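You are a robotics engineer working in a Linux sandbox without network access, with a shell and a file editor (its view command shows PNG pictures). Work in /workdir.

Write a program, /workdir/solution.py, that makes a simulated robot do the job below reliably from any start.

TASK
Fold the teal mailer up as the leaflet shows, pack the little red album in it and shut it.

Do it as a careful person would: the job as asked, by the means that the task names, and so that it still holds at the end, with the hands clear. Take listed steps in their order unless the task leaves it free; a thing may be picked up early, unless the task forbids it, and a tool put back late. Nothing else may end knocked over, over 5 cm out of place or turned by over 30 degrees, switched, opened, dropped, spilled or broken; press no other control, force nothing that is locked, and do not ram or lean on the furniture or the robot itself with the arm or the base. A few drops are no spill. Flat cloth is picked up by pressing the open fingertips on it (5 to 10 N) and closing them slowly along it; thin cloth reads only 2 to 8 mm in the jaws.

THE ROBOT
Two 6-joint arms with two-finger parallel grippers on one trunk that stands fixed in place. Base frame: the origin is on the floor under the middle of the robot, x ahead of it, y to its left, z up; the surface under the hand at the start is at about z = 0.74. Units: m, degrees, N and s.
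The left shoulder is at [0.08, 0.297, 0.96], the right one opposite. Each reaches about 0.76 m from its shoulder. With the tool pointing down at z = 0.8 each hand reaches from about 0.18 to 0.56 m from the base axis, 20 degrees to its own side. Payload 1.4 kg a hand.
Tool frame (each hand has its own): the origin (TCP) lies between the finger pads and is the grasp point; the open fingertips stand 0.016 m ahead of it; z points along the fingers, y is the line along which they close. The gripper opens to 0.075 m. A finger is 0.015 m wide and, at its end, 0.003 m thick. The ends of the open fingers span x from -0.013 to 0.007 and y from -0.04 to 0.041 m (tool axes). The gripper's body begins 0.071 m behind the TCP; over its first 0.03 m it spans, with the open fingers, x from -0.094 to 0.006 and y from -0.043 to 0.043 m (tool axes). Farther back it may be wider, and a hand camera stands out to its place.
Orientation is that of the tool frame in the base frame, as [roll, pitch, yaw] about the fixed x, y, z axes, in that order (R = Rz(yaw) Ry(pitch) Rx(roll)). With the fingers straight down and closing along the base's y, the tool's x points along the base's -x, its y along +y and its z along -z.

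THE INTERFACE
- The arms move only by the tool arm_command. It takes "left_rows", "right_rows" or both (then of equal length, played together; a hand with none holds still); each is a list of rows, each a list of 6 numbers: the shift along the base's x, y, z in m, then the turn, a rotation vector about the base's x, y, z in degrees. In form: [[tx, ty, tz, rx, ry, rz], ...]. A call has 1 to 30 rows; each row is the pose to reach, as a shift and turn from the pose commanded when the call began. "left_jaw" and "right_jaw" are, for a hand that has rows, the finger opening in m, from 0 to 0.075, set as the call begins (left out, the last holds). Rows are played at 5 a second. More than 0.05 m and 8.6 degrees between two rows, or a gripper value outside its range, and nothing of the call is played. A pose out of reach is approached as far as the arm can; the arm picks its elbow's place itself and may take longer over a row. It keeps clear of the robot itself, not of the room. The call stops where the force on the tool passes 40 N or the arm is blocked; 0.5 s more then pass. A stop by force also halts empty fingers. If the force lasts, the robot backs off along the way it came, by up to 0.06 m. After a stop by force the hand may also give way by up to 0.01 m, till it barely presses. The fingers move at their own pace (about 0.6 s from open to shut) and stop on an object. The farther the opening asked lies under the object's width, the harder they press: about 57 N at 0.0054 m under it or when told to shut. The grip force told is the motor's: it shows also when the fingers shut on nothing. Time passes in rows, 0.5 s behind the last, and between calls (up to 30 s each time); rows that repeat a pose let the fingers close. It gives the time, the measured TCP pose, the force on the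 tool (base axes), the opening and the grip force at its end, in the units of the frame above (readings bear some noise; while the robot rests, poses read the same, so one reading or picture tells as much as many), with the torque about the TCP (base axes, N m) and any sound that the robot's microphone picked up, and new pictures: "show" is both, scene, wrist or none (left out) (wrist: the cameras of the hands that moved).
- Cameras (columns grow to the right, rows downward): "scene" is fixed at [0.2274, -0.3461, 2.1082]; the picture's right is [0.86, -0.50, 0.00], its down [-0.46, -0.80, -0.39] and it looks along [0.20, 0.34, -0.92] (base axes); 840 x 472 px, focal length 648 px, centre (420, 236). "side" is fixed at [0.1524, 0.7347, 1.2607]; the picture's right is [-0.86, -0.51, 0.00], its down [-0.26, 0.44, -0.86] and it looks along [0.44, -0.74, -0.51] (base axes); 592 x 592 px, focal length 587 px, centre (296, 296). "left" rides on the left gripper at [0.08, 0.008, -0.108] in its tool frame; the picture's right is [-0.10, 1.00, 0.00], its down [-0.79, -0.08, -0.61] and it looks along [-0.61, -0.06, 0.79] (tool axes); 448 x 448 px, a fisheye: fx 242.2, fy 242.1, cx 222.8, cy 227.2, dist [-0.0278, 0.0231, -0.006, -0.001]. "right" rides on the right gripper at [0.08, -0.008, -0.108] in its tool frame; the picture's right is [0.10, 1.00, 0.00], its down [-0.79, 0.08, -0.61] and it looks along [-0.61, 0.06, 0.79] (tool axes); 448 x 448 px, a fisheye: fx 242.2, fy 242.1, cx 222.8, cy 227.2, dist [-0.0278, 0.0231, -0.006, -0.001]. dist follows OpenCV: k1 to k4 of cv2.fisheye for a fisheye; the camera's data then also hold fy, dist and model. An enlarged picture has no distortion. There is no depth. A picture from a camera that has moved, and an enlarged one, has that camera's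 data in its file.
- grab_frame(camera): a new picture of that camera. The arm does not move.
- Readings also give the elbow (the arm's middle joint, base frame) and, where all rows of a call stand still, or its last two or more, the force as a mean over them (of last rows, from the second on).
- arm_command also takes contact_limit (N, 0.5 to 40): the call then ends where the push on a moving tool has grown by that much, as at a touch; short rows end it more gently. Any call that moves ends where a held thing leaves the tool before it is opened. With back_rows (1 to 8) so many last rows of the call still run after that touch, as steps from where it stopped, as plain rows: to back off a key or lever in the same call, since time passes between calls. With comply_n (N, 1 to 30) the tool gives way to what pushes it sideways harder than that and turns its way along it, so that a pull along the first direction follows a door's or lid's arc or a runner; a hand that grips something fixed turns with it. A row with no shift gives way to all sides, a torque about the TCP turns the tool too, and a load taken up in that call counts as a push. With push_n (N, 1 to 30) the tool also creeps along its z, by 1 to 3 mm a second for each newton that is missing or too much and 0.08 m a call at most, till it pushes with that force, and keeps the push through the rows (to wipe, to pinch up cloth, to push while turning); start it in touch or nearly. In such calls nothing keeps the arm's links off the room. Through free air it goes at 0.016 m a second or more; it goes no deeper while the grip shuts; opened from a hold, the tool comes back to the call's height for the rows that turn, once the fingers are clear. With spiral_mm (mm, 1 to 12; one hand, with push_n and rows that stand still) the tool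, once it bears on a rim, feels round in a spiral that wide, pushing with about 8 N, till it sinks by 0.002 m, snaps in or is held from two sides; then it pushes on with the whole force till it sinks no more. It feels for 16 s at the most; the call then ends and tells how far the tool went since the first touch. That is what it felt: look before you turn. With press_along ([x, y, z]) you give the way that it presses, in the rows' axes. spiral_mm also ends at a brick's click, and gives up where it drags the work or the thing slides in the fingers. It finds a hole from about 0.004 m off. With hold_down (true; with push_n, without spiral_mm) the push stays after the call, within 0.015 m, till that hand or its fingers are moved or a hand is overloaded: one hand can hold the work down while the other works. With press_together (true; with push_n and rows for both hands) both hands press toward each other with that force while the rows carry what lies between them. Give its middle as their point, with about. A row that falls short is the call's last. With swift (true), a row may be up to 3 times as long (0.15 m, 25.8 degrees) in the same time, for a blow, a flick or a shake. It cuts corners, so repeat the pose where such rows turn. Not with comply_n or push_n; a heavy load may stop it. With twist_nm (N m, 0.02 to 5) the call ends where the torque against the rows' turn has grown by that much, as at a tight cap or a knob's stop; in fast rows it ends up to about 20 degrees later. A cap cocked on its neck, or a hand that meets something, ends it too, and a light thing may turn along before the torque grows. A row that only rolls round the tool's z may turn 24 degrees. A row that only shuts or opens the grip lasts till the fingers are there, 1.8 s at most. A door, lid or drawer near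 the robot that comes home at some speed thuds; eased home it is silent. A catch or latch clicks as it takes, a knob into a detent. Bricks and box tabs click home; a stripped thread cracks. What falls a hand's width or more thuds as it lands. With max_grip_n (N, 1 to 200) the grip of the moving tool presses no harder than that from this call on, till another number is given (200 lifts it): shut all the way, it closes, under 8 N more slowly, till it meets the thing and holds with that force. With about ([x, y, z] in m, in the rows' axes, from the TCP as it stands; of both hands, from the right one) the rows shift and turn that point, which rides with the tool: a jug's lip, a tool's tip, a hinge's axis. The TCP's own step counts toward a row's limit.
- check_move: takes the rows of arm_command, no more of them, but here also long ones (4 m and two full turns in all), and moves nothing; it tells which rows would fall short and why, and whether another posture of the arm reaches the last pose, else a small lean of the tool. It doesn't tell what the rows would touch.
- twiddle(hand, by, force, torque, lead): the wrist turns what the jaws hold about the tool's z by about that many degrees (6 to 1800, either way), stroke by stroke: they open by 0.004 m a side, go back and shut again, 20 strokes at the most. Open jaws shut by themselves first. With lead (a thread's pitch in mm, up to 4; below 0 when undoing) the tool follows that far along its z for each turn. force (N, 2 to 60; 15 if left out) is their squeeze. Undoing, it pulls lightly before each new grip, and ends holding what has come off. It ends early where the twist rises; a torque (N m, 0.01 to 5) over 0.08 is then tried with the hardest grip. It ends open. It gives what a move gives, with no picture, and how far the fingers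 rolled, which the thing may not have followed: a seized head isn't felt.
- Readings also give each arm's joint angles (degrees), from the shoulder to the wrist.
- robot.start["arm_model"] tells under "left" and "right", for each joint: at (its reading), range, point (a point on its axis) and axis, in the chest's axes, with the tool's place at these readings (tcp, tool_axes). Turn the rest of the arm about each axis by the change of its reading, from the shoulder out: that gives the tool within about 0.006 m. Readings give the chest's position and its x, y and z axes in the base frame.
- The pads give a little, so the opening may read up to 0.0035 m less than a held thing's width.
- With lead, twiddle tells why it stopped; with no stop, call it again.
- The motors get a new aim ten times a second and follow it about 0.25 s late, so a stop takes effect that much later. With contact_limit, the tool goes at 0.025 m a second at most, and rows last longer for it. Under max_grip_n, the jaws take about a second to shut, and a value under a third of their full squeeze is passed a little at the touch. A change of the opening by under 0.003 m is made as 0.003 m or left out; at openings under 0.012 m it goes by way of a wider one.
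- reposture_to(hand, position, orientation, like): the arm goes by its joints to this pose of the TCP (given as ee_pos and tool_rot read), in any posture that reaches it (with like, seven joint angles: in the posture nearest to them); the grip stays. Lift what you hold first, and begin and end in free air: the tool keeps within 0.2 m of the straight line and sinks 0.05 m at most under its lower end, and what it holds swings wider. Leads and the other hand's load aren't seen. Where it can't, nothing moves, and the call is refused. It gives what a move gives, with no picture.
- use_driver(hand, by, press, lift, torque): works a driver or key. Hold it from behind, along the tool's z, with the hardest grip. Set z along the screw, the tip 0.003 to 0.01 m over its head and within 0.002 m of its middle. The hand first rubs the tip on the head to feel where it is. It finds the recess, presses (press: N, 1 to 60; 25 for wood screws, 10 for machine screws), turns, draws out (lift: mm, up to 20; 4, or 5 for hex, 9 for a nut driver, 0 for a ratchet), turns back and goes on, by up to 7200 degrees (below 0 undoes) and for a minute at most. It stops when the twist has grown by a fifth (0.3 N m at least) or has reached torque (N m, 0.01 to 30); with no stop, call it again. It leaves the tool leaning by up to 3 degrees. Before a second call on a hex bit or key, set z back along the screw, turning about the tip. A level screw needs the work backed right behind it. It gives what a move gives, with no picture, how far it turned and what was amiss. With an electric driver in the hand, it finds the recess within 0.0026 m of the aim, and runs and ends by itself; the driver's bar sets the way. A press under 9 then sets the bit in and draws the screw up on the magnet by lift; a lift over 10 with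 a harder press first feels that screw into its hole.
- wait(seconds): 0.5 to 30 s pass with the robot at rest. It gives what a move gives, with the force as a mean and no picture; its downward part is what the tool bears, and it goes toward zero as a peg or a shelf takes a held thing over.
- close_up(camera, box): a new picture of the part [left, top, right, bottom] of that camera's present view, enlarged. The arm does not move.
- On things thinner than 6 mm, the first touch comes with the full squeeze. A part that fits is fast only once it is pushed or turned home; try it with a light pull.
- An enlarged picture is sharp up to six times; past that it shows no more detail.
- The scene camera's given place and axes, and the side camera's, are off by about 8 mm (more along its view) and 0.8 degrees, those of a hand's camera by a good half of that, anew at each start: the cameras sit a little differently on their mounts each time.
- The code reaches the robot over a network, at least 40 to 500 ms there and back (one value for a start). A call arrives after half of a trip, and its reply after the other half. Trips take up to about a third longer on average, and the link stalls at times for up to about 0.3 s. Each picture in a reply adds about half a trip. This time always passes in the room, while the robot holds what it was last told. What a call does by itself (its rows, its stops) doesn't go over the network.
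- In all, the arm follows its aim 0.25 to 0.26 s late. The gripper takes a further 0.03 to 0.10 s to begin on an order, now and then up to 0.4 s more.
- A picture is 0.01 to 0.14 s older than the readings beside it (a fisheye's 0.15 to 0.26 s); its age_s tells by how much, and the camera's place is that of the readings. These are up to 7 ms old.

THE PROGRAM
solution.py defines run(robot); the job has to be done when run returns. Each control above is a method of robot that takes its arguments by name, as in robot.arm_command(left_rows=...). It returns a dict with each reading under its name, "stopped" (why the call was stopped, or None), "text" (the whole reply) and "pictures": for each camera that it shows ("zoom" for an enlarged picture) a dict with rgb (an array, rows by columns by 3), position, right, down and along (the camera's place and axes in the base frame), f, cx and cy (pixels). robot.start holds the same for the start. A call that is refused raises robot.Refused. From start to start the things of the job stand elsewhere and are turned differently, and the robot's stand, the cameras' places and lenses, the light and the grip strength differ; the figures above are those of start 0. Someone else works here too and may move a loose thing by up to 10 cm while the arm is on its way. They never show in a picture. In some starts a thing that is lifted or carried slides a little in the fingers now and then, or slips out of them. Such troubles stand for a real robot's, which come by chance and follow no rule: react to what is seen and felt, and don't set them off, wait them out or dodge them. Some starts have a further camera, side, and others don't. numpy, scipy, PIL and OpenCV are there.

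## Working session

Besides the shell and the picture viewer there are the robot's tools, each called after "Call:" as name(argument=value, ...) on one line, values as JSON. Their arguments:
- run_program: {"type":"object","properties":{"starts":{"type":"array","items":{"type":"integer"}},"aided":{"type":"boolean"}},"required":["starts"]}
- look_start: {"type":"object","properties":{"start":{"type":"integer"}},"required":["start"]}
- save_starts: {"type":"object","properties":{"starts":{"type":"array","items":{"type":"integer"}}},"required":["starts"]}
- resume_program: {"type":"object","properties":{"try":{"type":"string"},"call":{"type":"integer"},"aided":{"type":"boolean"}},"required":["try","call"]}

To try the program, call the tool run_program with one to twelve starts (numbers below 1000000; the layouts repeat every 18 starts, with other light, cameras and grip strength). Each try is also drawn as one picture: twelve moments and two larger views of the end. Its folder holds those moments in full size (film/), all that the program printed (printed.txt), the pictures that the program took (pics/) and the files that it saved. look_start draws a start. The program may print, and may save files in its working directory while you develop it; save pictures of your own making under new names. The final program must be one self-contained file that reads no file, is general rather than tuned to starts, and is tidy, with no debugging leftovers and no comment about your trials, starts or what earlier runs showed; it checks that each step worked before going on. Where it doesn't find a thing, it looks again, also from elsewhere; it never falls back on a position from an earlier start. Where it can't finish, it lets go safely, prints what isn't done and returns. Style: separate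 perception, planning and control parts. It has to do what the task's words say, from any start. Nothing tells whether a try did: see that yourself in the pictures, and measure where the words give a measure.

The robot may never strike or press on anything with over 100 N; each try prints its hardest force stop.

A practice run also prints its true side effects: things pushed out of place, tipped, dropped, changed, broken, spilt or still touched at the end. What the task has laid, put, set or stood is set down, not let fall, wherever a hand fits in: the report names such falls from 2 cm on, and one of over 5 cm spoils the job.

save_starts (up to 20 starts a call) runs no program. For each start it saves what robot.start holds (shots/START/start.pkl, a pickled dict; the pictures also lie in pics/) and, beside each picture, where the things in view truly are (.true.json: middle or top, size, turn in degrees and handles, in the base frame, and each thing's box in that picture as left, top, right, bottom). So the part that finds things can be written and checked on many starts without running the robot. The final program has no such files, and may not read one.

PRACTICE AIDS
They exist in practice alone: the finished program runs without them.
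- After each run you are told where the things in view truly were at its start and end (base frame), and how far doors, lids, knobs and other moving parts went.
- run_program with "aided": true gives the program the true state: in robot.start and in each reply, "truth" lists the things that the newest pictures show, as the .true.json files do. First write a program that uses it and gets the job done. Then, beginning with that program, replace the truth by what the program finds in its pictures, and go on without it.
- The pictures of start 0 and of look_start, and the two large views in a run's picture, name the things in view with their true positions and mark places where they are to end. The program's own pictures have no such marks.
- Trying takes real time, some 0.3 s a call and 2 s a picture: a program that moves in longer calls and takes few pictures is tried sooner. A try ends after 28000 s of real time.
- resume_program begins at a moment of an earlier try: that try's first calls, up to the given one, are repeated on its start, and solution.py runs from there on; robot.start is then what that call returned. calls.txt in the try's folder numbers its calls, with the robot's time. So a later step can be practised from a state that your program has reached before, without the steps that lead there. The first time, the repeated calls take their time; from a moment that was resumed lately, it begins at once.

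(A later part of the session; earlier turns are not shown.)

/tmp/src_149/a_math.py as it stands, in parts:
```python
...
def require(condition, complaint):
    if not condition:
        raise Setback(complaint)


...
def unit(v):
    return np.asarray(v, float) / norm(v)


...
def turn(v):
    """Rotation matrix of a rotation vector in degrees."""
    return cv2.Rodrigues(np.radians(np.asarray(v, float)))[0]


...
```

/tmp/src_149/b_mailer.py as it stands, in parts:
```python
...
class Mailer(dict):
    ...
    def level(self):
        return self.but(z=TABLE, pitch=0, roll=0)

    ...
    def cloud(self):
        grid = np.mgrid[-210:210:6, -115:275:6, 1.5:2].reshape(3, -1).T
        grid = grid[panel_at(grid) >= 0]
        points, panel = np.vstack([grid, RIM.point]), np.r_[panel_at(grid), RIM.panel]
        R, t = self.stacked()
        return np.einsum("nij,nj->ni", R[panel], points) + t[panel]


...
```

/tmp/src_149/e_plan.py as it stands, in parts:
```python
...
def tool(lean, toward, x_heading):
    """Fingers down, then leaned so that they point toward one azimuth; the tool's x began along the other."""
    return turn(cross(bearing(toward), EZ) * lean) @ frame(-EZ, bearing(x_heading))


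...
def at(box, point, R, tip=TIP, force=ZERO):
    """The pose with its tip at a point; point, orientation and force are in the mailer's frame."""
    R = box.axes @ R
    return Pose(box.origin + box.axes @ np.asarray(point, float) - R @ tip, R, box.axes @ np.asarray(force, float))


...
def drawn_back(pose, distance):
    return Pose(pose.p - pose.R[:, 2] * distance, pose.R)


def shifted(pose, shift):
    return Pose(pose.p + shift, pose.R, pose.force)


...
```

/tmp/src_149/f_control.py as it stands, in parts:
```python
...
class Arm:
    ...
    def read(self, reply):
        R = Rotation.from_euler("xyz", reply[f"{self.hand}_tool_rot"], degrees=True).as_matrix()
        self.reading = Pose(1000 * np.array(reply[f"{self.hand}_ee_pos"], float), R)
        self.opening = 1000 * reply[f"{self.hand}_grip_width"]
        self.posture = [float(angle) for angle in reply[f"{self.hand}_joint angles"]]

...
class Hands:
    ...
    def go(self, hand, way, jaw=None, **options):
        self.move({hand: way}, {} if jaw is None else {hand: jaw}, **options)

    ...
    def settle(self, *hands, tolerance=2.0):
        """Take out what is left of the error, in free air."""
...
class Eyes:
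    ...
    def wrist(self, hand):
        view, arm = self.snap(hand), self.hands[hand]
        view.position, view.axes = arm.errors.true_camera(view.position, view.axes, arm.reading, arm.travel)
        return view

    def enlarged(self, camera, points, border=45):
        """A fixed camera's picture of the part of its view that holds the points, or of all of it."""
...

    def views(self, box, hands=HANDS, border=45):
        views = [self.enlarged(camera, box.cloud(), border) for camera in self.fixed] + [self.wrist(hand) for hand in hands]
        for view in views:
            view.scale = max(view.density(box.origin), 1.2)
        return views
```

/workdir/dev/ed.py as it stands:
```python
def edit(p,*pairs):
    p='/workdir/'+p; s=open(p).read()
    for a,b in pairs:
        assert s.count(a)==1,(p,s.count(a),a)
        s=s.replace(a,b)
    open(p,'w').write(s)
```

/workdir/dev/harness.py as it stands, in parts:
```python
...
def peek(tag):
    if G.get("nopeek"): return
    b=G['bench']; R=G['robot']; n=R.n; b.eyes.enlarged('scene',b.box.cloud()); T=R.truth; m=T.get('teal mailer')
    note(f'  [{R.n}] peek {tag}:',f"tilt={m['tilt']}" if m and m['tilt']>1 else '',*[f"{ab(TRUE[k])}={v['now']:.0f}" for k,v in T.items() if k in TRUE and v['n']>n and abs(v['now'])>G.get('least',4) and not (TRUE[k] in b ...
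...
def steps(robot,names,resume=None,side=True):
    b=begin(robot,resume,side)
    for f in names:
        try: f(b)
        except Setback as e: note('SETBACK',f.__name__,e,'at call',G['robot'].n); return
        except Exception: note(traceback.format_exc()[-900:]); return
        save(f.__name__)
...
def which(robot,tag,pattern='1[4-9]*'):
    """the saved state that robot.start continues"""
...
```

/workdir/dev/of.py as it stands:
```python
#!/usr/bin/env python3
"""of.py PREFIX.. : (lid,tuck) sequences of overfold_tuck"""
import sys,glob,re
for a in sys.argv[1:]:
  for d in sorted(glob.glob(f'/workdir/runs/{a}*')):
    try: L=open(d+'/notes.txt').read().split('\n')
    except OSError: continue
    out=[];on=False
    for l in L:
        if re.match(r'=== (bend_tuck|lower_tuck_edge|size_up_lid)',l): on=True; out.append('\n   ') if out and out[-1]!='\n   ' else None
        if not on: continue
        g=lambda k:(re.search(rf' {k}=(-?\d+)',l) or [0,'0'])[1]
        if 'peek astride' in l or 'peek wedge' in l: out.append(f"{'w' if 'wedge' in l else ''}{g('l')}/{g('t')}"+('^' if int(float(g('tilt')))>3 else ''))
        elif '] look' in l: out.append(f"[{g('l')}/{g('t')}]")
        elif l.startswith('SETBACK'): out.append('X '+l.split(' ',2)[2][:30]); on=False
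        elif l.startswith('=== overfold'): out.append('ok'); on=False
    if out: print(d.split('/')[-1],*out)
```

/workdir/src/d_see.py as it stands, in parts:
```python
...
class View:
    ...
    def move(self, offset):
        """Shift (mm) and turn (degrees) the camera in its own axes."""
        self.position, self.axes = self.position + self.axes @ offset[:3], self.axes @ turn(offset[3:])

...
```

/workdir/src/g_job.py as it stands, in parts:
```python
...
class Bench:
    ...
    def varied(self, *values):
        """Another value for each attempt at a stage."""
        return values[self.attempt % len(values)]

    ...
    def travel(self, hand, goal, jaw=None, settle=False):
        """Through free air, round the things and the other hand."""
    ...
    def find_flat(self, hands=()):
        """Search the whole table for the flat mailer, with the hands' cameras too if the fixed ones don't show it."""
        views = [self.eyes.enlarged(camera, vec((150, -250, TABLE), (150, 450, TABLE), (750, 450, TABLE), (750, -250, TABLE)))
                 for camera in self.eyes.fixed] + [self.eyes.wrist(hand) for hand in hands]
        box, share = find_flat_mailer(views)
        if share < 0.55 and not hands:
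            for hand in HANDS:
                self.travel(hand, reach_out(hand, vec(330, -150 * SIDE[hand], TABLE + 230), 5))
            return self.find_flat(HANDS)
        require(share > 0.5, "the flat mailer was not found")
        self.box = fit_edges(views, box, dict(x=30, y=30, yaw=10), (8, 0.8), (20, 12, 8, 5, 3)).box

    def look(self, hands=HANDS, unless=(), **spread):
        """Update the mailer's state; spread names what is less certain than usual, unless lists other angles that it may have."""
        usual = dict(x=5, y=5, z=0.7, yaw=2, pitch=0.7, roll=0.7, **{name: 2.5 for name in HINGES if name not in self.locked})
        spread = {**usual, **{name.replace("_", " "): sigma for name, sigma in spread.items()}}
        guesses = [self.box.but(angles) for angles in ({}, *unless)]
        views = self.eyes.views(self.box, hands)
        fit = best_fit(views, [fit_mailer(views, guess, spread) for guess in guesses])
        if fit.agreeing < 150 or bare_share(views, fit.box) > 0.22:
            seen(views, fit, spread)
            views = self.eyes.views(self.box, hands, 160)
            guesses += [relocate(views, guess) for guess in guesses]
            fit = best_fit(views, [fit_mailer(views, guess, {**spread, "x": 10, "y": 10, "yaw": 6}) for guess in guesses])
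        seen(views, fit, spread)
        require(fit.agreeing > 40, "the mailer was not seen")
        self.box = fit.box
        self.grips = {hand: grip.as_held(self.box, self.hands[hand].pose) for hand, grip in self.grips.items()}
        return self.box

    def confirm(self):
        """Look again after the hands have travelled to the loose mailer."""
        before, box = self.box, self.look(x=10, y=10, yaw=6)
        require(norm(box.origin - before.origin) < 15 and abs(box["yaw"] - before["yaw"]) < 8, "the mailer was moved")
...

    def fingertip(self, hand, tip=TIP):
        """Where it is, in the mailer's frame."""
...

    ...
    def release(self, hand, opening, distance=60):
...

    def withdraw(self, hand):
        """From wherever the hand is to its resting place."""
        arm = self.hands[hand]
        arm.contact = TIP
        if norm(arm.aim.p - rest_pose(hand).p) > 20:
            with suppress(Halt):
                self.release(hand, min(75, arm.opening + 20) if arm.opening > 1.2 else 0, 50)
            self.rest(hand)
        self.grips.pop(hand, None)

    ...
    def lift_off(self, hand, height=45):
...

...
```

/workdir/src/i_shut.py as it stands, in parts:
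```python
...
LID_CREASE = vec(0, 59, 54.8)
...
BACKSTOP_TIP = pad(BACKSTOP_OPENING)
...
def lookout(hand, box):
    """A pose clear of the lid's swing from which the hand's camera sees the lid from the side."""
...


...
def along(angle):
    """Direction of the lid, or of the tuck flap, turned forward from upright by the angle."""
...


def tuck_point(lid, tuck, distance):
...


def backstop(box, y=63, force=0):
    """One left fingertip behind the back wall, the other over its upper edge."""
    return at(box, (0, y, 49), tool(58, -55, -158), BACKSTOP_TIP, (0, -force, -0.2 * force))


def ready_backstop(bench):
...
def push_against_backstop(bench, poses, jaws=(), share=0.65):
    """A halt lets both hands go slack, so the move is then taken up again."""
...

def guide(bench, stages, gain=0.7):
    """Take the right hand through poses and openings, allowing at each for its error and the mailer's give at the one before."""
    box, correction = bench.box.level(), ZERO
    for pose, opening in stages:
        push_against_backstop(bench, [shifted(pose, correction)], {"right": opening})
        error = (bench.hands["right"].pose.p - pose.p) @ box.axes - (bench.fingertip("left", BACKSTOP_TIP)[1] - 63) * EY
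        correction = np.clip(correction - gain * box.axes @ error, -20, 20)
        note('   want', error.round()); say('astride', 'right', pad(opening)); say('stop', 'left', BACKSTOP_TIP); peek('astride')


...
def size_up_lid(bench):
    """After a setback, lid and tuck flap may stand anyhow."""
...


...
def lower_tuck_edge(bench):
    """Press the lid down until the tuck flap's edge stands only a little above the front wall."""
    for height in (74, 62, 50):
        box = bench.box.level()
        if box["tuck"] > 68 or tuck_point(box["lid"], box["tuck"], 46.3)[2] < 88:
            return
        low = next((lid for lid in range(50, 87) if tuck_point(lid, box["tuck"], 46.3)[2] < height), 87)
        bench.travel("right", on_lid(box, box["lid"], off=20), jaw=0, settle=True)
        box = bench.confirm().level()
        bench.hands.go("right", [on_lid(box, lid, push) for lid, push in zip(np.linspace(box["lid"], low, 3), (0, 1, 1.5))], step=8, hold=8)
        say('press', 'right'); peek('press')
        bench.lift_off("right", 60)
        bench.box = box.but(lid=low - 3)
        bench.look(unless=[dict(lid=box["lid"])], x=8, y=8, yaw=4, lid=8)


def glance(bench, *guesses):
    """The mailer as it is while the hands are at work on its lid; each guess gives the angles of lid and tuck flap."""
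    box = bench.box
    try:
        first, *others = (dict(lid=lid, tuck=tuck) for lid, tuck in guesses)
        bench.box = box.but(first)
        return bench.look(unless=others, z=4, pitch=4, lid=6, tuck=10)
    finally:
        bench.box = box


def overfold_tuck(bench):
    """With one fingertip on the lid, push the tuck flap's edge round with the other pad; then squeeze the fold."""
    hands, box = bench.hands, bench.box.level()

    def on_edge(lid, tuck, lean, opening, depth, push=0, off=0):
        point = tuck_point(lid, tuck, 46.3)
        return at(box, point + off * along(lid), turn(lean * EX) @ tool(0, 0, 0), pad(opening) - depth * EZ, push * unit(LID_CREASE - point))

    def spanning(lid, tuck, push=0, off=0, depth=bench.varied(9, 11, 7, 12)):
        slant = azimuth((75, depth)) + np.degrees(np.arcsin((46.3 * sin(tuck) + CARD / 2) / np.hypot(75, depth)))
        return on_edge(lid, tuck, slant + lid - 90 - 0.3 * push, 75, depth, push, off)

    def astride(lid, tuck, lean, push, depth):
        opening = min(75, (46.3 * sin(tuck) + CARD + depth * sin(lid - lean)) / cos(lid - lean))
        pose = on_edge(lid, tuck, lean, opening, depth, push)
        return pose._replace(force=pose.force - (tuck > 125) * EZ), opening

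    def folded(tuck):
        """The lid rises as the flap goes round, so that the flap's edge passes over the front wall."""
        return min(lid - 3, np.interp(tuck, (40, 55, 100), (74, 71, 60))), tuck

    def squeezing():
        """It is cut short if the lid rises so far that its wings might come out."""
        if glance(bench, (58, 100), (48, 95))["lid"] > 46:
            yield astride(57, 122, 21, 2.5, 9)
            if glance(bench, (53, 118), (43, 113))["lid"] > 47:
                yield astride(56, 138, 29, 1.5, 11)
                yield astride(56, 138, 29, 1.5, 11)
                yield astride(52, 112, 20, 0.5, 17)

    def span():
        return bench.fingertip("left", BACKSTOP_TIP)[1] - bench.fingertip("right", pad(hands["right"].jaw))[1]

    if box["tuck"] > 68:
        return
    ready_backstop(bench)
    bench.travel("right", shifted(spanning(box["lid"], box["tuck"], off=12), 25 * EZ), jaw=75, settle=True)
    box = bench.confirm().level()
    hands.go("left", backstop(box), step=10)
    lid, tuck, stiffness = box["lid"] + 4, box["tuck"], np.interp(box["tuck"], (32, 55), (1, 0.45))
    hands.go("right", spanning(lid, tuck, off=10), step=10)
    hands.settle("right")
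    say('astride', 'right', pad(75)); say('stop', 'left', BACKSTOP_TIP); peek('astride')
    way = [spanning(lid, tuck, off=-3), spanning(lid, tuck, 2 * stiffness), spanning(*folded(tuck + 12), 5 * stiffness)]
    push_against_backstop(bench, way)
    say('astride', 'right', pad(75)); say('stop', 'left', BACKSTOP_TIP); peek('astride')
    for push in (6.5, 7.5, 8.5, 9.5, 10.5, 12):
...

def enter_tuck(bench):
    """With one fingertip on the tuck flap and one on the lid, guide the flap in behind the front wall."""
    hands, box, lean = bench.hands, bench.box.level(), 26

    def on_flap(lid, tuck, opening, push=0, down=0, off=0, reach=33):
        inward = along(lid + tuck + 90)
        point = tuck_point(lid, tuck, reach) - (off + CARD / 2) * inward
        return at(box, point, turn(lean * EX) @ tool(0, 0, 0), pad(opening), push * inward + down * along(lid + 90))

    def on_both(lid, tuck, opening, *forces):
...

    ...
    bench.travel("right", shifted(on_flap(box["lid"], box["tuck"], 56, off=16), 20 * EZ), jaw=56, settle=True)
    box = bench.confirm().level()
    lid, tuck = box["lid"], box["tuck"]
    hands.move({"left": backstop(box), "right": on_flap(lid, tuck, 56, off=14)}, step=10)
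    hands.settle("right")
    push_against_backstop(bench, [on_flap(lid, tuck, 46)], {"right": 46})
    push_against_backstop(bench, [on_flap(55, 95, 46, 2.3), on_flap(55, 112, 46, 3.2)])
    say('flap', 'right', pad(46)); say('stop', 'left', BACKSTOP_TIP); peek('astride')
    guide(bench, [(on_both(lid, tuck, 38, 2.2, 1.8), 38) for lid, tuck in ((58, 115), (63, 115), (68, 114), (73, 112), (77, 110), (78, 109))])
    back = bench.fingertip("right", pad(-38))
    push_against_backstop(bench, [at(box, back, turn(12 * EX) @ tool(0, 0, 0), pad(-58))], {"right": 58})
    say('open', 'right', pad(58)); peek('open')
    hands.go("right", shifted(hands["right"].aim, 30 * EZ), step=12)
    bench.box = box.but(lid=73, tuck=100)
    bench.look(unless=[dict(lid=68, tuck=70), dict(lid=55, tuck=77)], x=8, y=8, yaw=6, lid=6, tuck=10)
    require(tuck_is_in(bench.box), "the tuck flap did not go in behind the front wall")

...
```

```bash
cd /workdir; grep -H "was moved" runs/1[2-6][0-9]_*/notes.txt runs/149_*/printed.txt runs/158_*/printed.txt | cut -c6-150; cat src/h_fold.py
```

```text
from g_job import *

FRONT_GRIP = Pinch("front", 46, -88, 123, -1)
WALL_GRIP = Pinch("left outer", -135, -8, 45, -1, 4.85)
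BACK_CREASE = vec(0, 59, CARD / 2)


def pressing(newtons):
    return lambda hand, state: -newtons * EZ


def placed(box, x, y, yaw, **angles):
    return box.level().but(x=x, y=y, yaw=yaw, **angles)


def raised(box, angle, **angles):
    """The base raised about its back crease."""
    return box.tipped(BACK_CREASE, pitch=-angle).but(**angles)


def flap_height(box):
    return box.spot("left inner", -204.5, 0)[2]


def pry_up_flap(bench, push):
    """Lift the end of the left flap by the friction of a finger pad, while the other hand holds the base down."""
    hands, opening = bench.hands, 40
    bench.travel("left", at(bench.box, (-216, 0, 30), tool(12, 0, -90), pad(opening)), jaw=opening, settle=True)
    bench.confirm()
    bench.hold_down("right", vec(-30, 0, CARD), tool(40, 190, 280), 13)
    box = bench.look().level()

    def finger(x, z, inward=0, down=0):
        return at(box, (x, 0, z), tool(12, 0, -90), pad(opening), (inward, 0, -down))

    hands["left"].contact = pad(opening)
    hands.go("left", finger(-216, 15))
    hands.settle("left")
    hands.go("left", [finger(-214, 0), finger(-214, 0, 0, 9)], step=10)
    z = bench.fingertip("left", pad(opening))[2]
    hands.go("left", finger(-204, z, push, 9), step=4)
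    hands.go("left", [finger(-204, z, push, 1), finger(-204, z + 4, push)], rows=11)
    x = bench.fingertip("left", pad(opening))[0]
    hands.go("left", [finger(x + 58 * (1 - cos(a)), z + 60 * sin(a), push * cos(a), push * sin(a)) for a in (15, 30, 45, 55, 65)],
             step=4, hold=6)
    hands.go("left", [finger(x + 33, z + 58), finger(x + 20, z + 66), finger(-235, 60)], step=10)
    hands["left"].contact = TIP
    bench.box = box.but({"left top": 15})


def pinch_flap(bench):
    """Get a finger under the left flap and take it by its faces."""
    hands = bench.hands
    for push in (6, 6, 7, 7, 8, 8):
        if flap_height(bench.box) < 14:
            pry_up_flap(bench, push)
            hands.go("left", at(bench.box, (-230, 0, 40), tool(52, 0, -90), pad(40)), swing=8)
            bench.look(left_top=12)
            note('   flap', flap_height(bench.box))
    require(flap_height(bench.box) >= 14, "the side flap did not come up")
    box, R = bench.box.level(), tool(52, 0, -90)
    hands.go("left", [at(box, (x, 0, z), R, pad(40)) for x, z in ((-222, 25), (-214, 5), (-200, 5), (-178, 6))], step=10)
    hands.go("left", at(box, (-173, 0, 18), R, pad(3)), 0, rows=3, hold=4)
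    require(hands["left"].opening > 1.2, "the side flap was missed")


def take_front_wall(bench):
    """Lift the blank by its left flap, so that the right hand can take the front wall in the air."""
    hands = bench.hands
    pinch_flap(bench)
    box = bench.box.level()
    bench.lift_off("right", 30)
    R = turn(40 * EX) @ tool(35, 180, 0)
    grasp = drawn_back(at(box, (35, -78, 72), R), 7)
    hands.go("right", [at(box, (120, -60, 110), tool(40, 150, 0)), drawn_back(grasp, 50)], 70)
    hands.go("left", at(box, (-172, 0, 96), turn(-20 * EX) @ tool(55, 0, -90)), step=12)
    bench.box = box.but(z=TABLE + 45, pitch=-12, roll=8, lid=3, back=5)
    bench.look(x=10, y=10, z=15, yaw=5, pitch=8, roll=8, left_top=10, left_outer=10, back=8, lid=8, right_outer=8)
    hands.go("right", grasp, step=12)
    bench.close_on({"right": FRONT_GRIP})
    bench.release("left", 40)
    bench.box = box.but(front=55)
    bench.carry([bench.box], pressing(2))
    bench.look(x=12, y=12, yaw=6, left_top=8, front=6)
    grips()


def hold_front_wall(bench):
    """Take the front wall again if the right hand has lost it."""
    if "right" in bench.grips:
        return

    def grasp(back):
        box = bench.box.level()
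        steep = FRONT_GRIP.pose(box.but(front=max(70, box["front"])))
        return above_table(drawn_back(FRONT_GRIP.pose(box), back)._replace(R=steep.R), 50)

    bench.travel("right", grasp(55), jaw=50, settle=True)
    bench.confirm()
    bench.hands.go("right", grasp(0), step=10)
    bench.close_on({"right": FRONT_GRIP})
    bench.carry([bench.box.level().but(front=max(60, bench.box["front"]))], pressing(2))
    bench.look(x=10, y=10, yaw=6, front=6)


def crease_back_wall(bench):
    """Raise the base against the back wall that is held down, so that the lid stands off the table afterwards."""
    box = placed(bench.box, 372, 40, -85)
    bench.carry([box, raised(box, 25, front=28, back=25)])
    bench.look(x=8, y=8, z=5, yaw=4, pitch=6, back=6)
    flat = bench.box.tipped(BACK_CREASE, pitch=0, roll=0).level().but(back=0)
    R = flat.axes @ tool(30, -35, 175)
    bench.hold_down("left", bench.box.own(flat.origin + flat.axes @ vec(-75, 88, CARD)), bench.box.axes.T @ R, 13)
    bench.carry([raised(flat, angle, front=front, back=angle) for angle, front in ((50, 28), (70, 25), (78, 22))], hold=20)
    bench.carry([raised(flat, angle, front=front, back=angle) for angle, front in ((60, 25), (42, 28))], hold=0)
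    bench.lift_off("left", 80)
    bench.carry([raised(flat, angle, front=front, back=35) for angle, front in ((20, 35), (0, 50))])
    bench.rest("left")
    bench.look(x=8, y=8, yaw=4, back=12, lid=4)
    require(bench.box["back"] > 20, "the back wall's crease did not give")


def fold_front_wall(bench):
    bench.carry([bench.box.level().but(front=75), placed(bench.box, 360, 50, -100, front=90)], pressing(2))
    box = bench.look(x=8, y=8, yaw=4, front=5).level()
    bench.hold_down("left", vec(-65, 10, CARD), tool(35, 0, -90), 12)
    bench.carry([box.but(front=angle) for angle in (110, 128, 142)], pressing(2))
    bench.hands.wait(15)
    bench.carry([box.but(front=angle) for angle in (130, 105, 78)], hold=0)
    bench.lift_off("left", 80)
    bench.carry(bench.toward(placed(bench.box, 350, 30, -55, front=76)))
    bench.look(x=10, y=10, yaw=5, pitch=3, back=8, front=5)
    grips()


def fold_back_wall(bench):
    """Take the lid by its left wing and bend the back wall far over, raising the base to meet it."""
    hands, grip = bench.hands, Pinch("left wing", -103, 181, -35, -1)
    bench.travel("left", drawn_back(grip.pose(bench.box), 60), jaw=70)
    bench.look(back=4, lid=4)
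    hands.go("left", grip.pose(bench.box), step=12)
    hands.settle("left")
    bench.close_on({"left": grip})
    bench.look(back=4, lid=4)
    grips()
    box = placed(bench.box, 350, 30, -80, front=76, back=90, lid=0).but({"left wing": 0})

    def forces(hand, state):
        share = state["pitch"] / -43
        if hand == "right":
            return share * vec(0, 3.5, 3.3)
        return turn(state["back"] * EX) @ vec(0, -3, np.interp(state["back"], (40, 90, 158), (0, 1.2, 5.5)))

    over = [raised(box, 43 * t, front=76 - 38 * t, back=90 + 68 * t, lid=-4 * t) for t in (0.25, 0.5, 0.75, 1)]
    bench.carry(bench.toward(box) + over, forces)
    say('over','left'); say('over','right'); peek('back over')
    hands.wait(20)
    bench.carry([raised(box, 43 * t, front=80 - 42 * t, back=94 + 62 * t) for t in (0.75, 0.5, 0.25, 0)])
    bench.release("left", 70)
    bench.box = bench.box.but(back=85)
    bench.carry([placed(bench.box, 370, 30, -92, front=82)], pressing(5))
    bench.look(x=8, y=8, yaw=4, back=10, lid=6, front=5)
    require(bench.box["back"] > 65, "the back wall did not stay up")


def fold_ear(bench, hand, wall, end):
    """Push an ear round, well past square, with the closed fingertips."""
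    hands, ear, k, s = bench.hands, f"{hand} {wall} ear", SIDE[hand], 1 if wall == "back" else -1
    box = bench.box
    if box[ear] > 65:
        return

    def finger(angle, radius=38, up=0, push=0):
        round_by = 0.3 * np.clip(angle, 0, 140)
        R = hand_tool(hand, 50, 180 - round_by, 270 - round_by) if wall == "back" else hand_tool(hand, 50, 180, 0)
        point = box.but({ear: angle}).spot(ear, k * (90 + radius), s * 84)
        return at(box, point + up * EZ, R, force=push * vec(-k * sin(angle), -s * cos(angle), 0))

    bench.travel(hand, finger(-25, 80, 30), jaw=0, settle=True)
    box = bench.look()
    hands.go(hand, [finger(-25, 72, 5), finger(-30, 47)], hold=0)
    hands.go(hand, [finger(angle, push=1.5 * angle / end) for angle in np.linspace(0, end, 8)], step=12)
    hands.wait(10)
    hands.go(hand, [finger(100), finger(65), finger(50, 60, 10), finger(40, 90, 40)], step=15)
    bench.box = box.but({ear: 75})
    bench.look(**{ear: 20, "back": 10})
    require(bench.box[ear] > 55, f"the {ear} did not stay in")


def fold_left_ears(bench):
    fold_ear(bench, "left", "front", 128)
    fold_ear(bench, "left", "back", 148)


def right_back_wall(bench, hand):
    """Push the sagging lid upright from behind its wing."""
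    for attempt in range(3):
        if bench.box["back"] > 78:
            return
        box, k, R = bench.box, SIDE[hand], hand_tool(hand, 55, 180, 270)
        _, y, z = box.spot(f"{hand} wing", k * 108, 170)
        bench.travel(hand, at(box, (k * 165, y + 30, z - 10), R), jaw=0)
        bench.hands.go(hand, at(box, (k * 106, y + 30, z - 10), R), hold=0)
        bench.hands.go(hand, at(box, (k * 106, 54 - 6 * attempt, 108), R, force=-EY), step=10, hold=10)
        peek('nudged')
        bench.hands.go(hand, [at(box, (k * x, 110, 105), R) for x in (106, 170)], step=12)
        bench.box = box.but(back=78)
        bench.look(back=12)


def over_side(hand, box, out, z, lean, opening=0, force=(0, 0), y=-12):
    """Jaws across a side wall; out and z place the end of the inner finger."""
    k, R = SIDE[hand], turn(20 * EX) @ hand_tool(hand, lean, 180, -90)
    return at(box, (k * out, y, z), R, pad(-np.sign(k * R[0, 1]) * opening), (k * force[0], 0, force[1]))


def side_creases(hand):
    return [f"{hand} {name}" for name in ("outer", "top", "inner", "front ear", "back ear")]


def raise_side_wall(bench, hand):
    """Tip the mailer so that the side flap leaves the table, get the fingers under it, and stand it up."""
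    hands, k = bench.hands, SIDE[hand]
    outer, top, inner, *ears = side_creases(hand)
    box = bench.box.level()

    def raising(*angles):
        return [over_side(hand, box, 93 + 85 * cos(a), 1.5 + 85 * sin(a), 50) for a in angles]

    bench.travel(hand, over_side(hand, box, 232, 45, 50), jaw=0)
    bench.carry([box.tipped(vec(-k * 93, 0, 0), roll=-k * 9)])
    hands.go(hand, [over_side(hand, box, 230, 10, 50), over_side(hand, box, 172, 14, 50)] + raising(20), step=12, hold=0)
    bench.carry([box.but(front=90)], pressing(4), hold=0)
    hands.go(hand, raising(35), step=12)
    bench.box = bench.box.but({outer: 23, top: box[top] + 12, inner: 6})
    box = bench.look(**{outer: 10, top: 10}).level()
    require(box[outer] > 12, "the finger did not get under the side flap")
    hands.go(hand, raising(55, 75, 88), step=12)
    bench.box = box.but({outer: 76, **dict.fromkeys(ears, 88)})
    box = bench.look(**{outer: 8, top: 8}).level()
    for out, z, opening in ((92, 82, 30), (90, 84, 52)):
        hands.go(hand, over_side(hand, box, out, z, 45, opening), opening, rows=2)


def raise_creased_wall(bench, hand):
    """Stand up a wall that was rolled before and has sprung open."""
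    bench.travel(hand, over_side(hand, bench.box.level(), 112, 112, 55, 70), jaw=70, settle=True)
    box = bench.confirm().level()
    bench.carry([box.but(front=90)], pressing(4))
    bench.hands.go(hand, over_side(hand, box, 85, 95, 55, 70), step=8)


def wall_is_rolled(box, hand):
    return box[f"{hand} outer"] > 78 and box[f"{hand} top"] + box[f"{hand} inner"] > 150


def count_as_locked(bench, hand):
    """From now on the creases of that side are taken to be square."""
    bench.box = bench.box.but(dict.fromkeys(side_creases(hand), 90))
    bench.locked.update(side_creases(hand))


def tabs_clicked(bench, hand):
    if "click" in bench.hands.heard:
        count_as_locked(bench, hand)
    return f"{hand} outer" in bench.locked


def roll_inner_wall(bench, hand):
    """Roll the inner wall down over the ears, squeeze it against them and ratchet its tabs down into their slots."""
    hands, box = bench.hands, bench.box.level()

    def finger(*place, **more):
        return over_side(hand, box, *place, **more)

    hands.go(hand, [finger(64, 79, 42, 52, (-1, -1)), finger(52, 56, 25, 52, (-1, -2))], 52, step=8)
    peek('over')
    hands.go(hand, finger(55, 38, 15, 45, (0, -2)), 45, step=8)
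    peek('mid')
    hands.go(hand, [finger(55, 20, 0, 42, (0, -1)), finger(55, 15, -3, 42)], 42, step=8, hold=3)
    say('down', hand); peek('down')
    hands.go(hand, finger(88, 17, -3), 0, rows=3, hold=6)
    say('squeeze', hand); peek('squeeze')
    for grip, push, lean in [(15, 14, -14)] + 4 * [(6, 0, -1), (22, 14, -16)]:
        if not tabs_clicked(bench, hand):
            with suppress(Halt):
                hands.go(hand, finger(90, 18 + lean / 7, lean, force=(0, -push)), 0, swing=4, hold=4, max_grip_n=grip)
            say('lever', hand); peek('lever')
    bench.box = box.but(dict.fromkeys(side_creases(hand), 90), front=87, back=86)
    hands.go(hand, finger(90, 17, -6), hold=0)
    hands.go(hand, finger(90, 18, -3), 35, hold=3, max_grip_n=200)
    hands.go(hand, finger(90, 72, 0), hold=0)
    hands.grip({hand: 0})
    bench.look(unless=[] if tabs_clicked(bench, hand) else [dict(zip(side_creases(hand), (52, 37, 65)))])
    require(wall_is_rolled(bench.box, hand), f"the {hand} wall sprang open")


def seat_side_wall(bench, hand):
    """Press the inner edge of the wall's top down with the fingertips, with the front wall and its ears square."""
    hands = bench.hands
    bench.carry([bench.box.level().but(front=93)], pressing(4))
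    box = bench.look(x=8, y=8).level()
    for out in (87, 85, 89):
        hands.go(hand, over_side(hand, box, out, 65, 0), hold=1)
        hands.settle(hand)
        hands.go(hand, [over_side(hand, box, out, 57, 0, force=(0, -push)) for push in (0, 10)], step=8)
        say('seat', hand); peek('seat')
        if bench.fingertip(hand)[2] > 48:
            hands.go(hand, over_side(hand, box, out, 57, 0, force=(0, -18)))
            say('seat', hand); peek('seat')
        hands.go(hand, over_side(hand, box, out, 57, 0), hold=0)
    bench.lift_off(hand, 20)
    require(tabs_clicked(bench, hand) or bench.attempt > 1, f"the {hand} wall's tabs did not click home")
    require(wall_is_rolled(bench.look(), hand), f"the {hand} wall sprang open")
    count_as_locked(bench, hand)


def fold_side_wall(bench, hand):
    if wall_is_rolled(bench.box, hand):
        bench.travel(hand, over_side(hand, bench.box.level(), 90, 80, 0), jaw=0)
        bench.confirm()
    else:
        bench.hands.heard = ""
        right_back_wall(bench, hand)
        (raise_side_wall if bench.box[f"{hand} inner"] < 35 else raise_creased_wall)(bench, hand)
        mark('raise')
        roll_inner_wall(bench, hand)
    seat_side_wall(bench, hand)


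def fold_left_wall(bench):
    fold_side_wall(bench, "left")


def hold_left_wall(bench):
    """Hand the mailer over to the left hand, unless that holds it already."""
    if "left" in bench.grips:
        return
    if "right" in bench.grips:
        bench.carry([placed(bench.box, 390, 30, -85)], pressing(2))
    bench.travel("left", shifted(WALL_GRIP.pose(bench.box), 50 * EZ), jaw=40, settle=True)
    bench.hands.go("left", WALL_GRIP.pose(bench.confirm()), step=12)
    bench.close_on({"left": WALL_GRIP}, (6, 12))
    if "right" in bench.grips:
        bench.release("right", 30, 65)
    bench.carry(bench.toward(placed(bench.box, 390, 30, -85)), pressing(2))
    bench.carry([bench.box], pressing(8))
    bench.look(x=8, y=8, yaw=4)


def fold_right_ears(bench):
    fold_ear(bench, "right", "front", 122)
    fold_ear(bench, "right", "back", 135)


def fold_right_wall(bench):
    fold_side_wall(bench, "right")
```

```bash
cd /workdir; cp src/i_shut.py /tmp/i_shut_old.py; python - <<'EOF'
import sys; sys.path.insert(0,'dev')
from ed import edit
s=open('src/i_shut.py').read()
a=s.index('def glance('); b=s.index('def enter_tuck(')
new='''def overfold_tuck(bench):
    """Push the tuck flap's edge toward the lid's crease with the side of a finger, until the flap is folded far under the lid."""
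    hands, box, side = bench.hands, bench.box.level(), vec(-2, -5, bench.varied(5, 2, 7))

    def on_edge(lid, tuck, push=0, off=0):
        point, lean = tuck_point(lid, tuck, 46.3), 8 + 0.75 * max(0, lid + tuck - 150)
        return at(box, point - off * EY, turn(lean * EX) @ tool(0, 0, 0), side, push * unit(LID_CREASE - point))

    def folded(tuck, push):
        """The lid rises as the flap goes round, so that the flap's edge passes over the front wall."""
        return on_edge(min(box["lid"], lid_angle_for_edge(tuck, 71)), tuck, push)

    def press_on(poses, span):
        """Harder and harder, until finger and backstop are no farther apart than the span."""
        for pose in poses:
            if bench.fingertip("left", BACKSTOP_TIP)[1] - bench.fingertip("right", side)[1] > span:
                push_against_backstop(bench, [pose])
                say('astride', 'right', side); say('stop', 'left', BACKSTOP_TIP); peek('astride')

    if box["tuck"] > 66:
        return
    ready_backstop(bench)
    bench.travel("right", shifted(on_edge(box["lid"], box["tuck"], off=15), 25 * EZ), jaw=0, settle=True)
    box = bench.confirm().level()
    lid, tuck = box["lid"], box["tuck"]
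    hands.move({"left": backstop(box, 68), "right": on_edge(lid, tuck, off=10)}, step=10)
    hands.settle(*HANDS)
    push_against_backstop(bench, [on_edge(lid, tuck, off=-2), on_edge(lid, tuck, 2), folded(max(45, tuck + 8), 4.5)])
    say('astride', 'right', side); say('stop', 'left', BACKSTOP_TIP); peek('astride')
    press_on([folded(*stage) for stage in ((62, 5.5), (70, 6), (72, 7), (72, 8), (72, 9.5), (72, 11))], 136)
    press_on([folded(100, 3.5), folded(118, 3)] + [folded(132, push) for push in (3, 4, 5, 6, 7)], 96)
    push_against_backstop(bench, [on_edge(55, 100, 1), on_edge(52, 70, off=6)])
    hands.go("right", shifted(on_edge(50, 60, off=15), 30 * EZ), step=10)
    bench.box = box.but(lid=48, tuck=70)
    bench.look(unless=[dict(lid=60, tuck=48), dict(lid=35, tuck=80), dict(lid=lid, tuck=tuck)], x=8, y=8, yaw=6, lid=8, tuck=12)
    require(bench.box["tuck"] > 60, "the tuck flap did not stay folded")


'''
open('src/i_shut.py','w').write(s[:a]+new+s[b:])
edit('src/i_shut.py',
('''def backstop(box, y=63''','''def lid_angle_for_edge(tuck, height):
    """How far the lid has to come down for the tuck flap's edge to be at that height."""
    return next((lid for lid in np.arange(45, 87, 0.5) if tuck_point(lid, tuck, 46.3)[2] < height), 87)


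def backstop(box, y=63'''),
('''low = next((lid for lid in range(50, 87) if tuck_point(lid, box["tuck"], 46.3)[2] < height), 87)''','''low = lid_angle_for_edge(box["tuck"], height)'''),
('''if box["tuck"] > 68 or tuck_point(box["lid"], box["tuck"], 46.3)[2] < 88:''','''if box["tuck"] > 66 or tuck_point(box["lid"], box["tuck"], 46.3)[2] < 88:'''),
('''def guide(bench, stages, gain=0.7):
    """Take the right hand through poses and openings, allowing at each for its error and the mailer's give at the one before."""
    box, correction = bench.box.level(), ZERO
    for pose, opening in stages:
        push_against_backstop(bench, [shifted(pose, correction)], {"right": opening})''','''def guide(bench, poses, opening):
    """Take the right hand through the poses, allowing at each for its error and the mailer's give at the one before."""
    box, correction = bench.box.level(), ZERO
    for pose in poses:
        push_against_backstop(bench, [shifted(pose, correction)], {"right": opening})'''),
('correction - gain * box.axes','correction - 0.7 * box.axes'),
('''guide(bench, [(on_both(lid, tuck, 38, 2.2, 1.8), 38) for lid, tuck in ((58, 115), (63, 115), (68, 114), (73, 112), (77, 110), (78, 109))])''',
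 '''guide(bench, [on_both(lid, tuck, 38, 2.2, 1.8) for lid, tuck in ((58, 115), (63, 115), (68, 114), (73, 112), (77, 110), (78, 109))], 38)'''),
)
edit('src/g_job.py',
('''                self.release(hand, min(75, arm.opening + 20) if arm.opening > 1.2 else 0, 50)
''','''                self.release(hand, min(75, arm.opening + 20) if arm.opening > 1.2 else 0, 50)
                self.lift_off(hand, max(0, TABLE + 170 - arm.aim.p[2]))
'''))
EOF
python dev/of.py 158 | cut -c1-200 | head -30; ls runs/159_start424/look_0{666,673,721,728,776,783}.jpg; sed -n 158,190p runs/159_start424/notes.txt | cut -c1-170
```

```text
runs/159_start424/look_0666.jpg
runs/159_start424/look_0673.jpg
runs/159_start424/look_0721.jpg
runs/159_start424/look_0728.jpg
runs/159_start424/look_0776.jpg
runs/159_start424/look_0783.jpg
=== bend_tuck done at call 618
  [623] look [426  23] -49 z1 p1 r-1 n524 b1 | dxy=[ 2 -1] dyaw=0 tilt=0 lw=88 l=74 b=91 t=26 rw=88 lt=86(+4) li=93(-3) f=91(-3)
  [625] astride r [  -1 -105   60] e=[-1 -1  0] F=[0 0 1] w=75.0
  [625] stop l [ 2 65 56] e=[1 2 8] F=[-2 -3  2] w=24.1
  [626] peek astride:  lw=88 l=75 b=91 t=26 rw=88 lt=86 li=93 f=91
  [627] astride r [ -2 -83  61] e=[-2  7  3] F=[-1 -1  1] w=75.0
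  [627] stop l [ 1 65 52] e=[0 1 5] F=[-3  1  1] w=24.1
  [628] peek astride:  lw=88 l=71 b=91 t=35 rw=88 lt=86 li=93 f=91
  [629] astride r [ -1 -75  60] e=[-2  8  5] F=[-1 -2  1] w=75.0
  [629] stop l [ 2 65 52] e=[1 2 5] F=[-1  3  2] w=24.1
  [630] peek astride:  lw=88 l=68 b=91 t=48 rw=88 lt=86 li=93 f=91
  [634] look [429  26] -50 z1 p0 r-0 n468 b1 | dxy=[ 0 -2] dyaw=0 tilt=1 lw=88 l=68 b=91(-3) t=48 rw=88(+3) lt=86(+4) li=93(-3) f=91
   ! 635 ['stopped in row 3 (right hand): the held thing left the tool; the commanded pose is now the measured one']
  [636] astride r [ -2 -53  70] e=[-2  0 10] F=[-1 -9  6] w=69.5
  [636] stop l [ 0 76 45] e=[-1 12 -2] F=[-2  5  1] w=24.1
  [637] peek astride: tilt=4 lw=88 l=61 b=91 t=38 rw=88 lt=86 li=93 f=91
  [641] look [436  30] -50 z5 p-3 r-1 n467 b1 | dxy=[ 0 -2] dyaw=0 tilt=4 lw=88 l=61 b=90 t=38(+3) rw=88(+3) lt=86(+4) li=93(-3) f=91
   ! 642 ['stopped in row 4 (right hand): the held thing left the tool; the commanded pose is now the measured one']
   want [-2.  5.  8.]
  [643] astride r [ -2 -23  69] e=[-2  9  8] F=[ 0 -4  3] w=57.8
  [643] stop l [ 2 68 50] e=[2 4 2] F=[1 4 3] w=24.1
  [644] peek astride:  lw=86 l=44 b=90 t=38 rw=86 lt=86 li=93 f=91
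  [648] look [432  25] -50 z2 p1 r-1 n447 b2 | dxy=[2 0] dyaw=0 tilt=0 lw=86 l=44 b=90 t=38(+14) rw=86(+3) lt=86(+4) li=93(-3) f=91
  [649] astride r [  2 -67  89] e=[ 1  1 -1] F=[0 2 0] w=74.7
  [649] stop l [-2 60 47] e=[-2 -3  0] F=[-1  0  1] w=24.1
  [650] peek astride:  lw=87 l=46 b=90 t=28 rw=87 lt=86 li=93 f=91
  [655] look [425  20] -49 z1 p1 r-1 n618 b1 | dxy=[3 0] dyaw=0 tilt=0 lw=87 l=46 b=90 t=28(+3) rw=87(+4) lt=86(+4) li=93(-3) f=91
SETBACK overfold_tuck the tuck flap did not stay folded
  [666] look [424  19] -50 z1 p0 r-1 n399 b21 | dxy=[ 2 -1] dyaw=-0 tilt=0 lw=87 l=46 b=90 t=28 rw=87 lt=86(+4) li=93(-3) f=91
=== recover done at call 666
  [673] look [422  20] -49 z0 p0 r0 n761 b7 | dxy=[0 0] dyaw=0 tilt=0 lw=87 l=46 t=28(+82) rw=87 lt=86(+4) li=93(-3) f=91
=== size_up_lid done at call 673
  [682] look [428  27] -53 z1 p0 r-0 n484 b2 | dxy=[ 2 -1] dyaw=0 tilt=0 lw=87 l=46(-4) b=90 t=26(+86) rw=87(+4) lt=86(+4) li=93(-3)
```

View /workdir/runs/159_start424/look_0673.jpg

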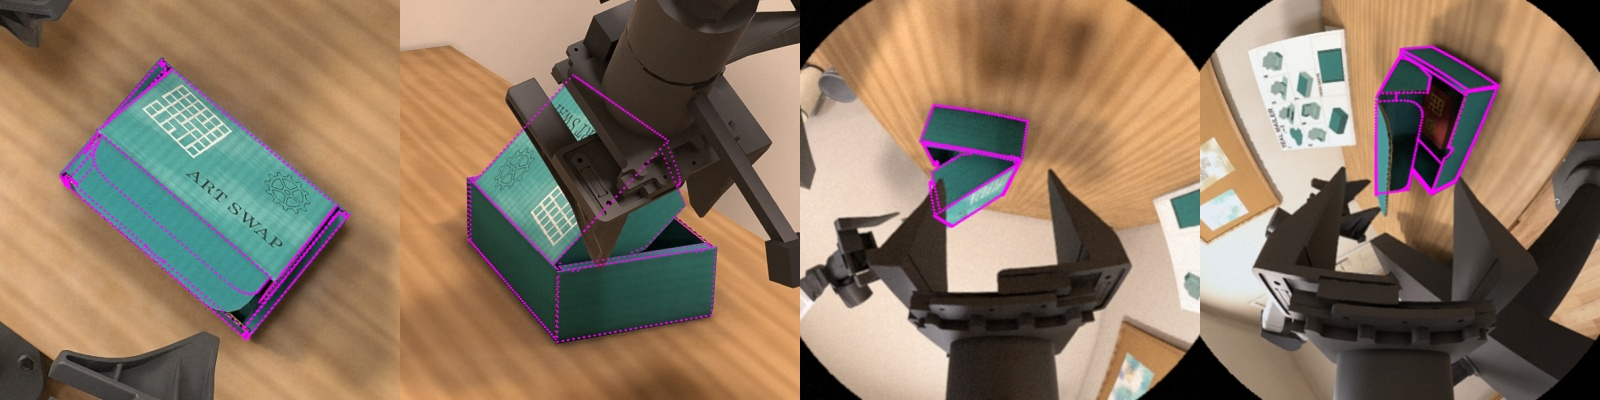

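```bash
cd /workdir; python - <<'EOF'
import sys; sys.path.insert(0,'dev')
from ed import edit
edit('src/f_control.py',
('''    def views(self, box, hands=HANDS, border=45):
        views = [self.enlarged(camera, box.cloud(), border) for camera in self.fixed] + [self.wrist(hand) for hand in hands]
''','''    def views(self, box, hands, earlier, border=45):
        views = [*earlier, *(self.enlarged(camera, box.cloud(), border) for camera in self.fixed), *map(self.wrist, hands)]
'''))
edit('src/g_job.py',
('''    def look(self, hands=HANDS, unless=(), **spread):
        """Update the mailer's state; spread names what is less certain than usual, unless lists other angles that it may have."""''',
'''    def look(self, hands=HANDS, unless=(), earlier=(), **spread):
        """Update the mailer's state from new views and earlier ones.

        spread names what is less certain than usual; unless lists other angles that the creases may have.
        """'''),
('self.eyes.views(self.box, hands)','self.eyes.views(self.box, hands, earlier)'),
('self.eyes.views(self.box, hands, 160)','self.eyes.views(self.box, hands, earlier, 160)'))
edit('src/i_shut.py',
('''    for hand in HANDS:
        bench.travel(hand, lookout(hand, bench.box), jaw=75)
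    return bench.look(unless=[dict(lid=lid, tuck=tuck) for lid, tuck in guesses], x=8, y=8, yaw=6, lid=7, tuck=12)''',
'''    """The tuck flap is easily hidden or seen edge-on, so the right hand also looks from low down."""
    bench.travel("right", at(bench.box.level(), (190, -60, 70), tool(60, 122, -30)), jaw=75)
    low = bench.eyes.wrist("right")
    for hand in HANDS:
        bench.travel(hand, lookout(hand, bench.box), jaw=75)
    return bench.look(unless=[dict(lid=lid, tuck=tuck) for lid, tuck in guesses], earlier=[low], x=8, y=8, yaw=6, lid=7, tuck=12)'''))
EOF
grep -n "eyes.views" src/*.py dev/*.py | head
cat > solution.py <<'EOF'
import sys; sys.path.insert(0,'/workdir/dev')
from harness import *
def spoil(bench):
    """open the lid a little by a finger under the flap"""
    box=bench.box.level(); R=tool(65,110,-70)
    P=lambda l,off: at(box,tuck_point(l,box['tuck'],30)+off*along(l+box['tuck']+90)+vec(20,0,0),R)
    bench.withdraw('left')
    bench.travel('right',shifted(at(box,(20,-125,40),R),ZERO),jaw=0)
    bench.hands.go('right',[at(box,(20,-80,55),R)]+[P(l,0) for l in (70,55,40,30)],step=10,hold=10); peek('up')
    bench.hands.go('right',[P(45,5),drawn_back(P(50,10),50)],step=10)
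    bench.withdraw('right'); peek('spoiled')
def retry(bench):
    bench.attempt=1; size_up_lid(bench)
def run(robot): steps(robot,[spoil,retry,bend_tuck,lower_tuck_edge,overfold_tuck,retry,enter_tuck,retry,press_lid],resume=which(robot,'bend_tuck','159*'))
EOF
```

```text
src/g_job.py:68:        views = self.eyes.views(self.box, hands, earlier)
src/g_job.py:72:            views = self.eyes.views(self.box, hands, earlier, 160)
```

Call:
resume_program(try="159_start424", call=618, aided=true)

```text
start 424: the program ran to its end; ended at 1299 s after 145 calls; force stops 0; side effects: none; picture: runs/165_start424/film.png
truly, at the start (base frame, m): teal mailer middle [0.318, 0.116, 0.741], turned -26.0 degrees; little red album middle [0.571, -0.074, 0.751], turned 17.0 degrees; teal mailer inside top [0.32, 0.12, 0.743], turned -26.0 degrees; teal mailer left lid wing middle [0.304, 0.314, 0.741], turned to 0.0 degrees (shut 90.0, open 0.0); teal mailer lid middle [0.394, 0.268, 0.741], turned to -0.0 degrees (shut 90.0, open 0.0); teal mailer back wall middle [0.356, 0.193, 0.741], turned to -0.0 degrees (shut 90.0, open 0.0); teal mailer tuck flap middle [0.429, 0.34, 0.741], turned to -0.0 degrees (shut 90.0, open 0.0); teal mailer left back ear middle [0.252, 0.243, 0.741], turned to 0.0 degrees (shut 90.0, open 0.0); teal mailer right lid wing middle [0.485, 0.224, 0.741], turned to 0.0 degrees (shut 90.0, open 0.0); teal mailer left outer wall middle [0.211, 0.17, 0.741], turned to -0.0 degrees (shut 90.0, open 0.0); teal mailer right back ear middle [0.459, 0.14, 0.741], turned to 0.0 degrees (shut 90.0, open 0.0); teal mailer left wall top middle [0.184, 0.183, 0.741], turned to 0.0 degrees (shut 90.0, open 0.0); teal mailer left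 inner wall middle [0.158, 0.196, 0.741], turned to 0.0 degrees (shut 90.0, open 0.0); teal mailer right outer wall middle [0.426, 0.063, 0.741], turned to -0.0 degrees (shut 90.0, open 0.0); teal mailer front wall middle [0.28, 0.04, 0.741], turned to 0.0 degrees (shut 90.0, open 0.0); teal mailer left front ear middle [0.177, 0.092, 0.741], turned to -0.0 degrees (shut 90.0, open 0.0)
truly, at the end (base frame, m): teal mailer middle [0.444, 0.034, 0.741], turned -47.0 degrees; teal mailer left wall top middle [0.383, 0.1, 0.795], turned to 85.9 degrees (shut 90.0, open 0.0); teal mailer left back ear middle [0.407, 0.122, 0.766], turned to 89.5 degrees (shut 90.0, open 0.0); teal mailer left outer wall middle [0.381, 0.103, 0.768], turned to 89.5 degrees (shut 90.0, open 0.0); teal mailer left inner wall middle [0.386, 0.097, 0.769], turned to 93.3 degrees (shut 90.0, open 0.0); teal mailer left lid wing middle [0.388, 0.094, 0.773], turned to 88.8 degrees (shut 90.0, open 0.0); teal mailer right wall top middle [0.505, -0.033, 0.794], turned to 91.0 degrees (shut 90.0, open 0.0); teal mailer front wall middle [0.401, -0.006, 0.768], turned to 89.5 degrees (shut 90.0, open 0.0); teal mailer tuck flap middle [0.403, -0.004, 0.767], turned to 88.1 degrees (shut 90.0, open 0.0); teal mailer right lid wing middle [0.5, -0.027, 0.773], turned to 88.8 degrees (shut 90.0, open 0.0); teal mailer lid middle [0.445, 0.034, 0.792], turned to 91.4 degrees (shut 90.0, open 0.0); teal mailer right inner wall middle [0.503, -0.03, 0.768], turned to 88.2 degrees (shut 90.0, open 0.0); teal mailer right outer wall middle [0.507, -0.035, 0.768], turned to 89.5 degrees (shut 90.0, open 0.0); teal mailer back wall middle [0.487, 0.073, 0.768], turned to 90.9 degrees (shut 90.0, open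 0.0); mailer leaflet middle [0.692, 0.454, 0.873], turned -45.0 degrees
truly, parts that move: teal mailer left lid wing turns from 90 (shut) to 0 (open) degrees: 0 at the start, 0 to 88.8 on the way, 88.8 at the end; teal mailer lid turns from 90 (shut) to 0 (open) degrees: -0 at the start, -0 to 91.4 on the way, 91.4 at the end; teal mailer back wall turns from 90 (shut) to 0 (open) degrees: -0 at the start, -0 to 91.4 on the way, 90.9 at the end; teal mailer tuck flap turns from 90 (shut) to 0 (open) degrees: -0 at the start, -0 to 128.5 on the way, 88.1 at the end; teal mailer left back ear turns from 90 (shut) to 0 (open) degrees: 0 at the start, 0 to 89.5 on the way, 89.5 at the end; teal mailer right lid wing turns from 90 (shut) to 0 (open) degrees: 0 at the start, 0 to 88.8 on the way, 88.8 at the end; teal mailer left outer wall turns from 90 (shut) to 0 (open) degrees: -0 at the start, -0 to 89.5 on the way, 89.5 at the end; teal mailer right back ear turns from 90 (shut) to 0 (open) degrees: 0 at the start, 0 to 0 on the way, 0 at the end
```

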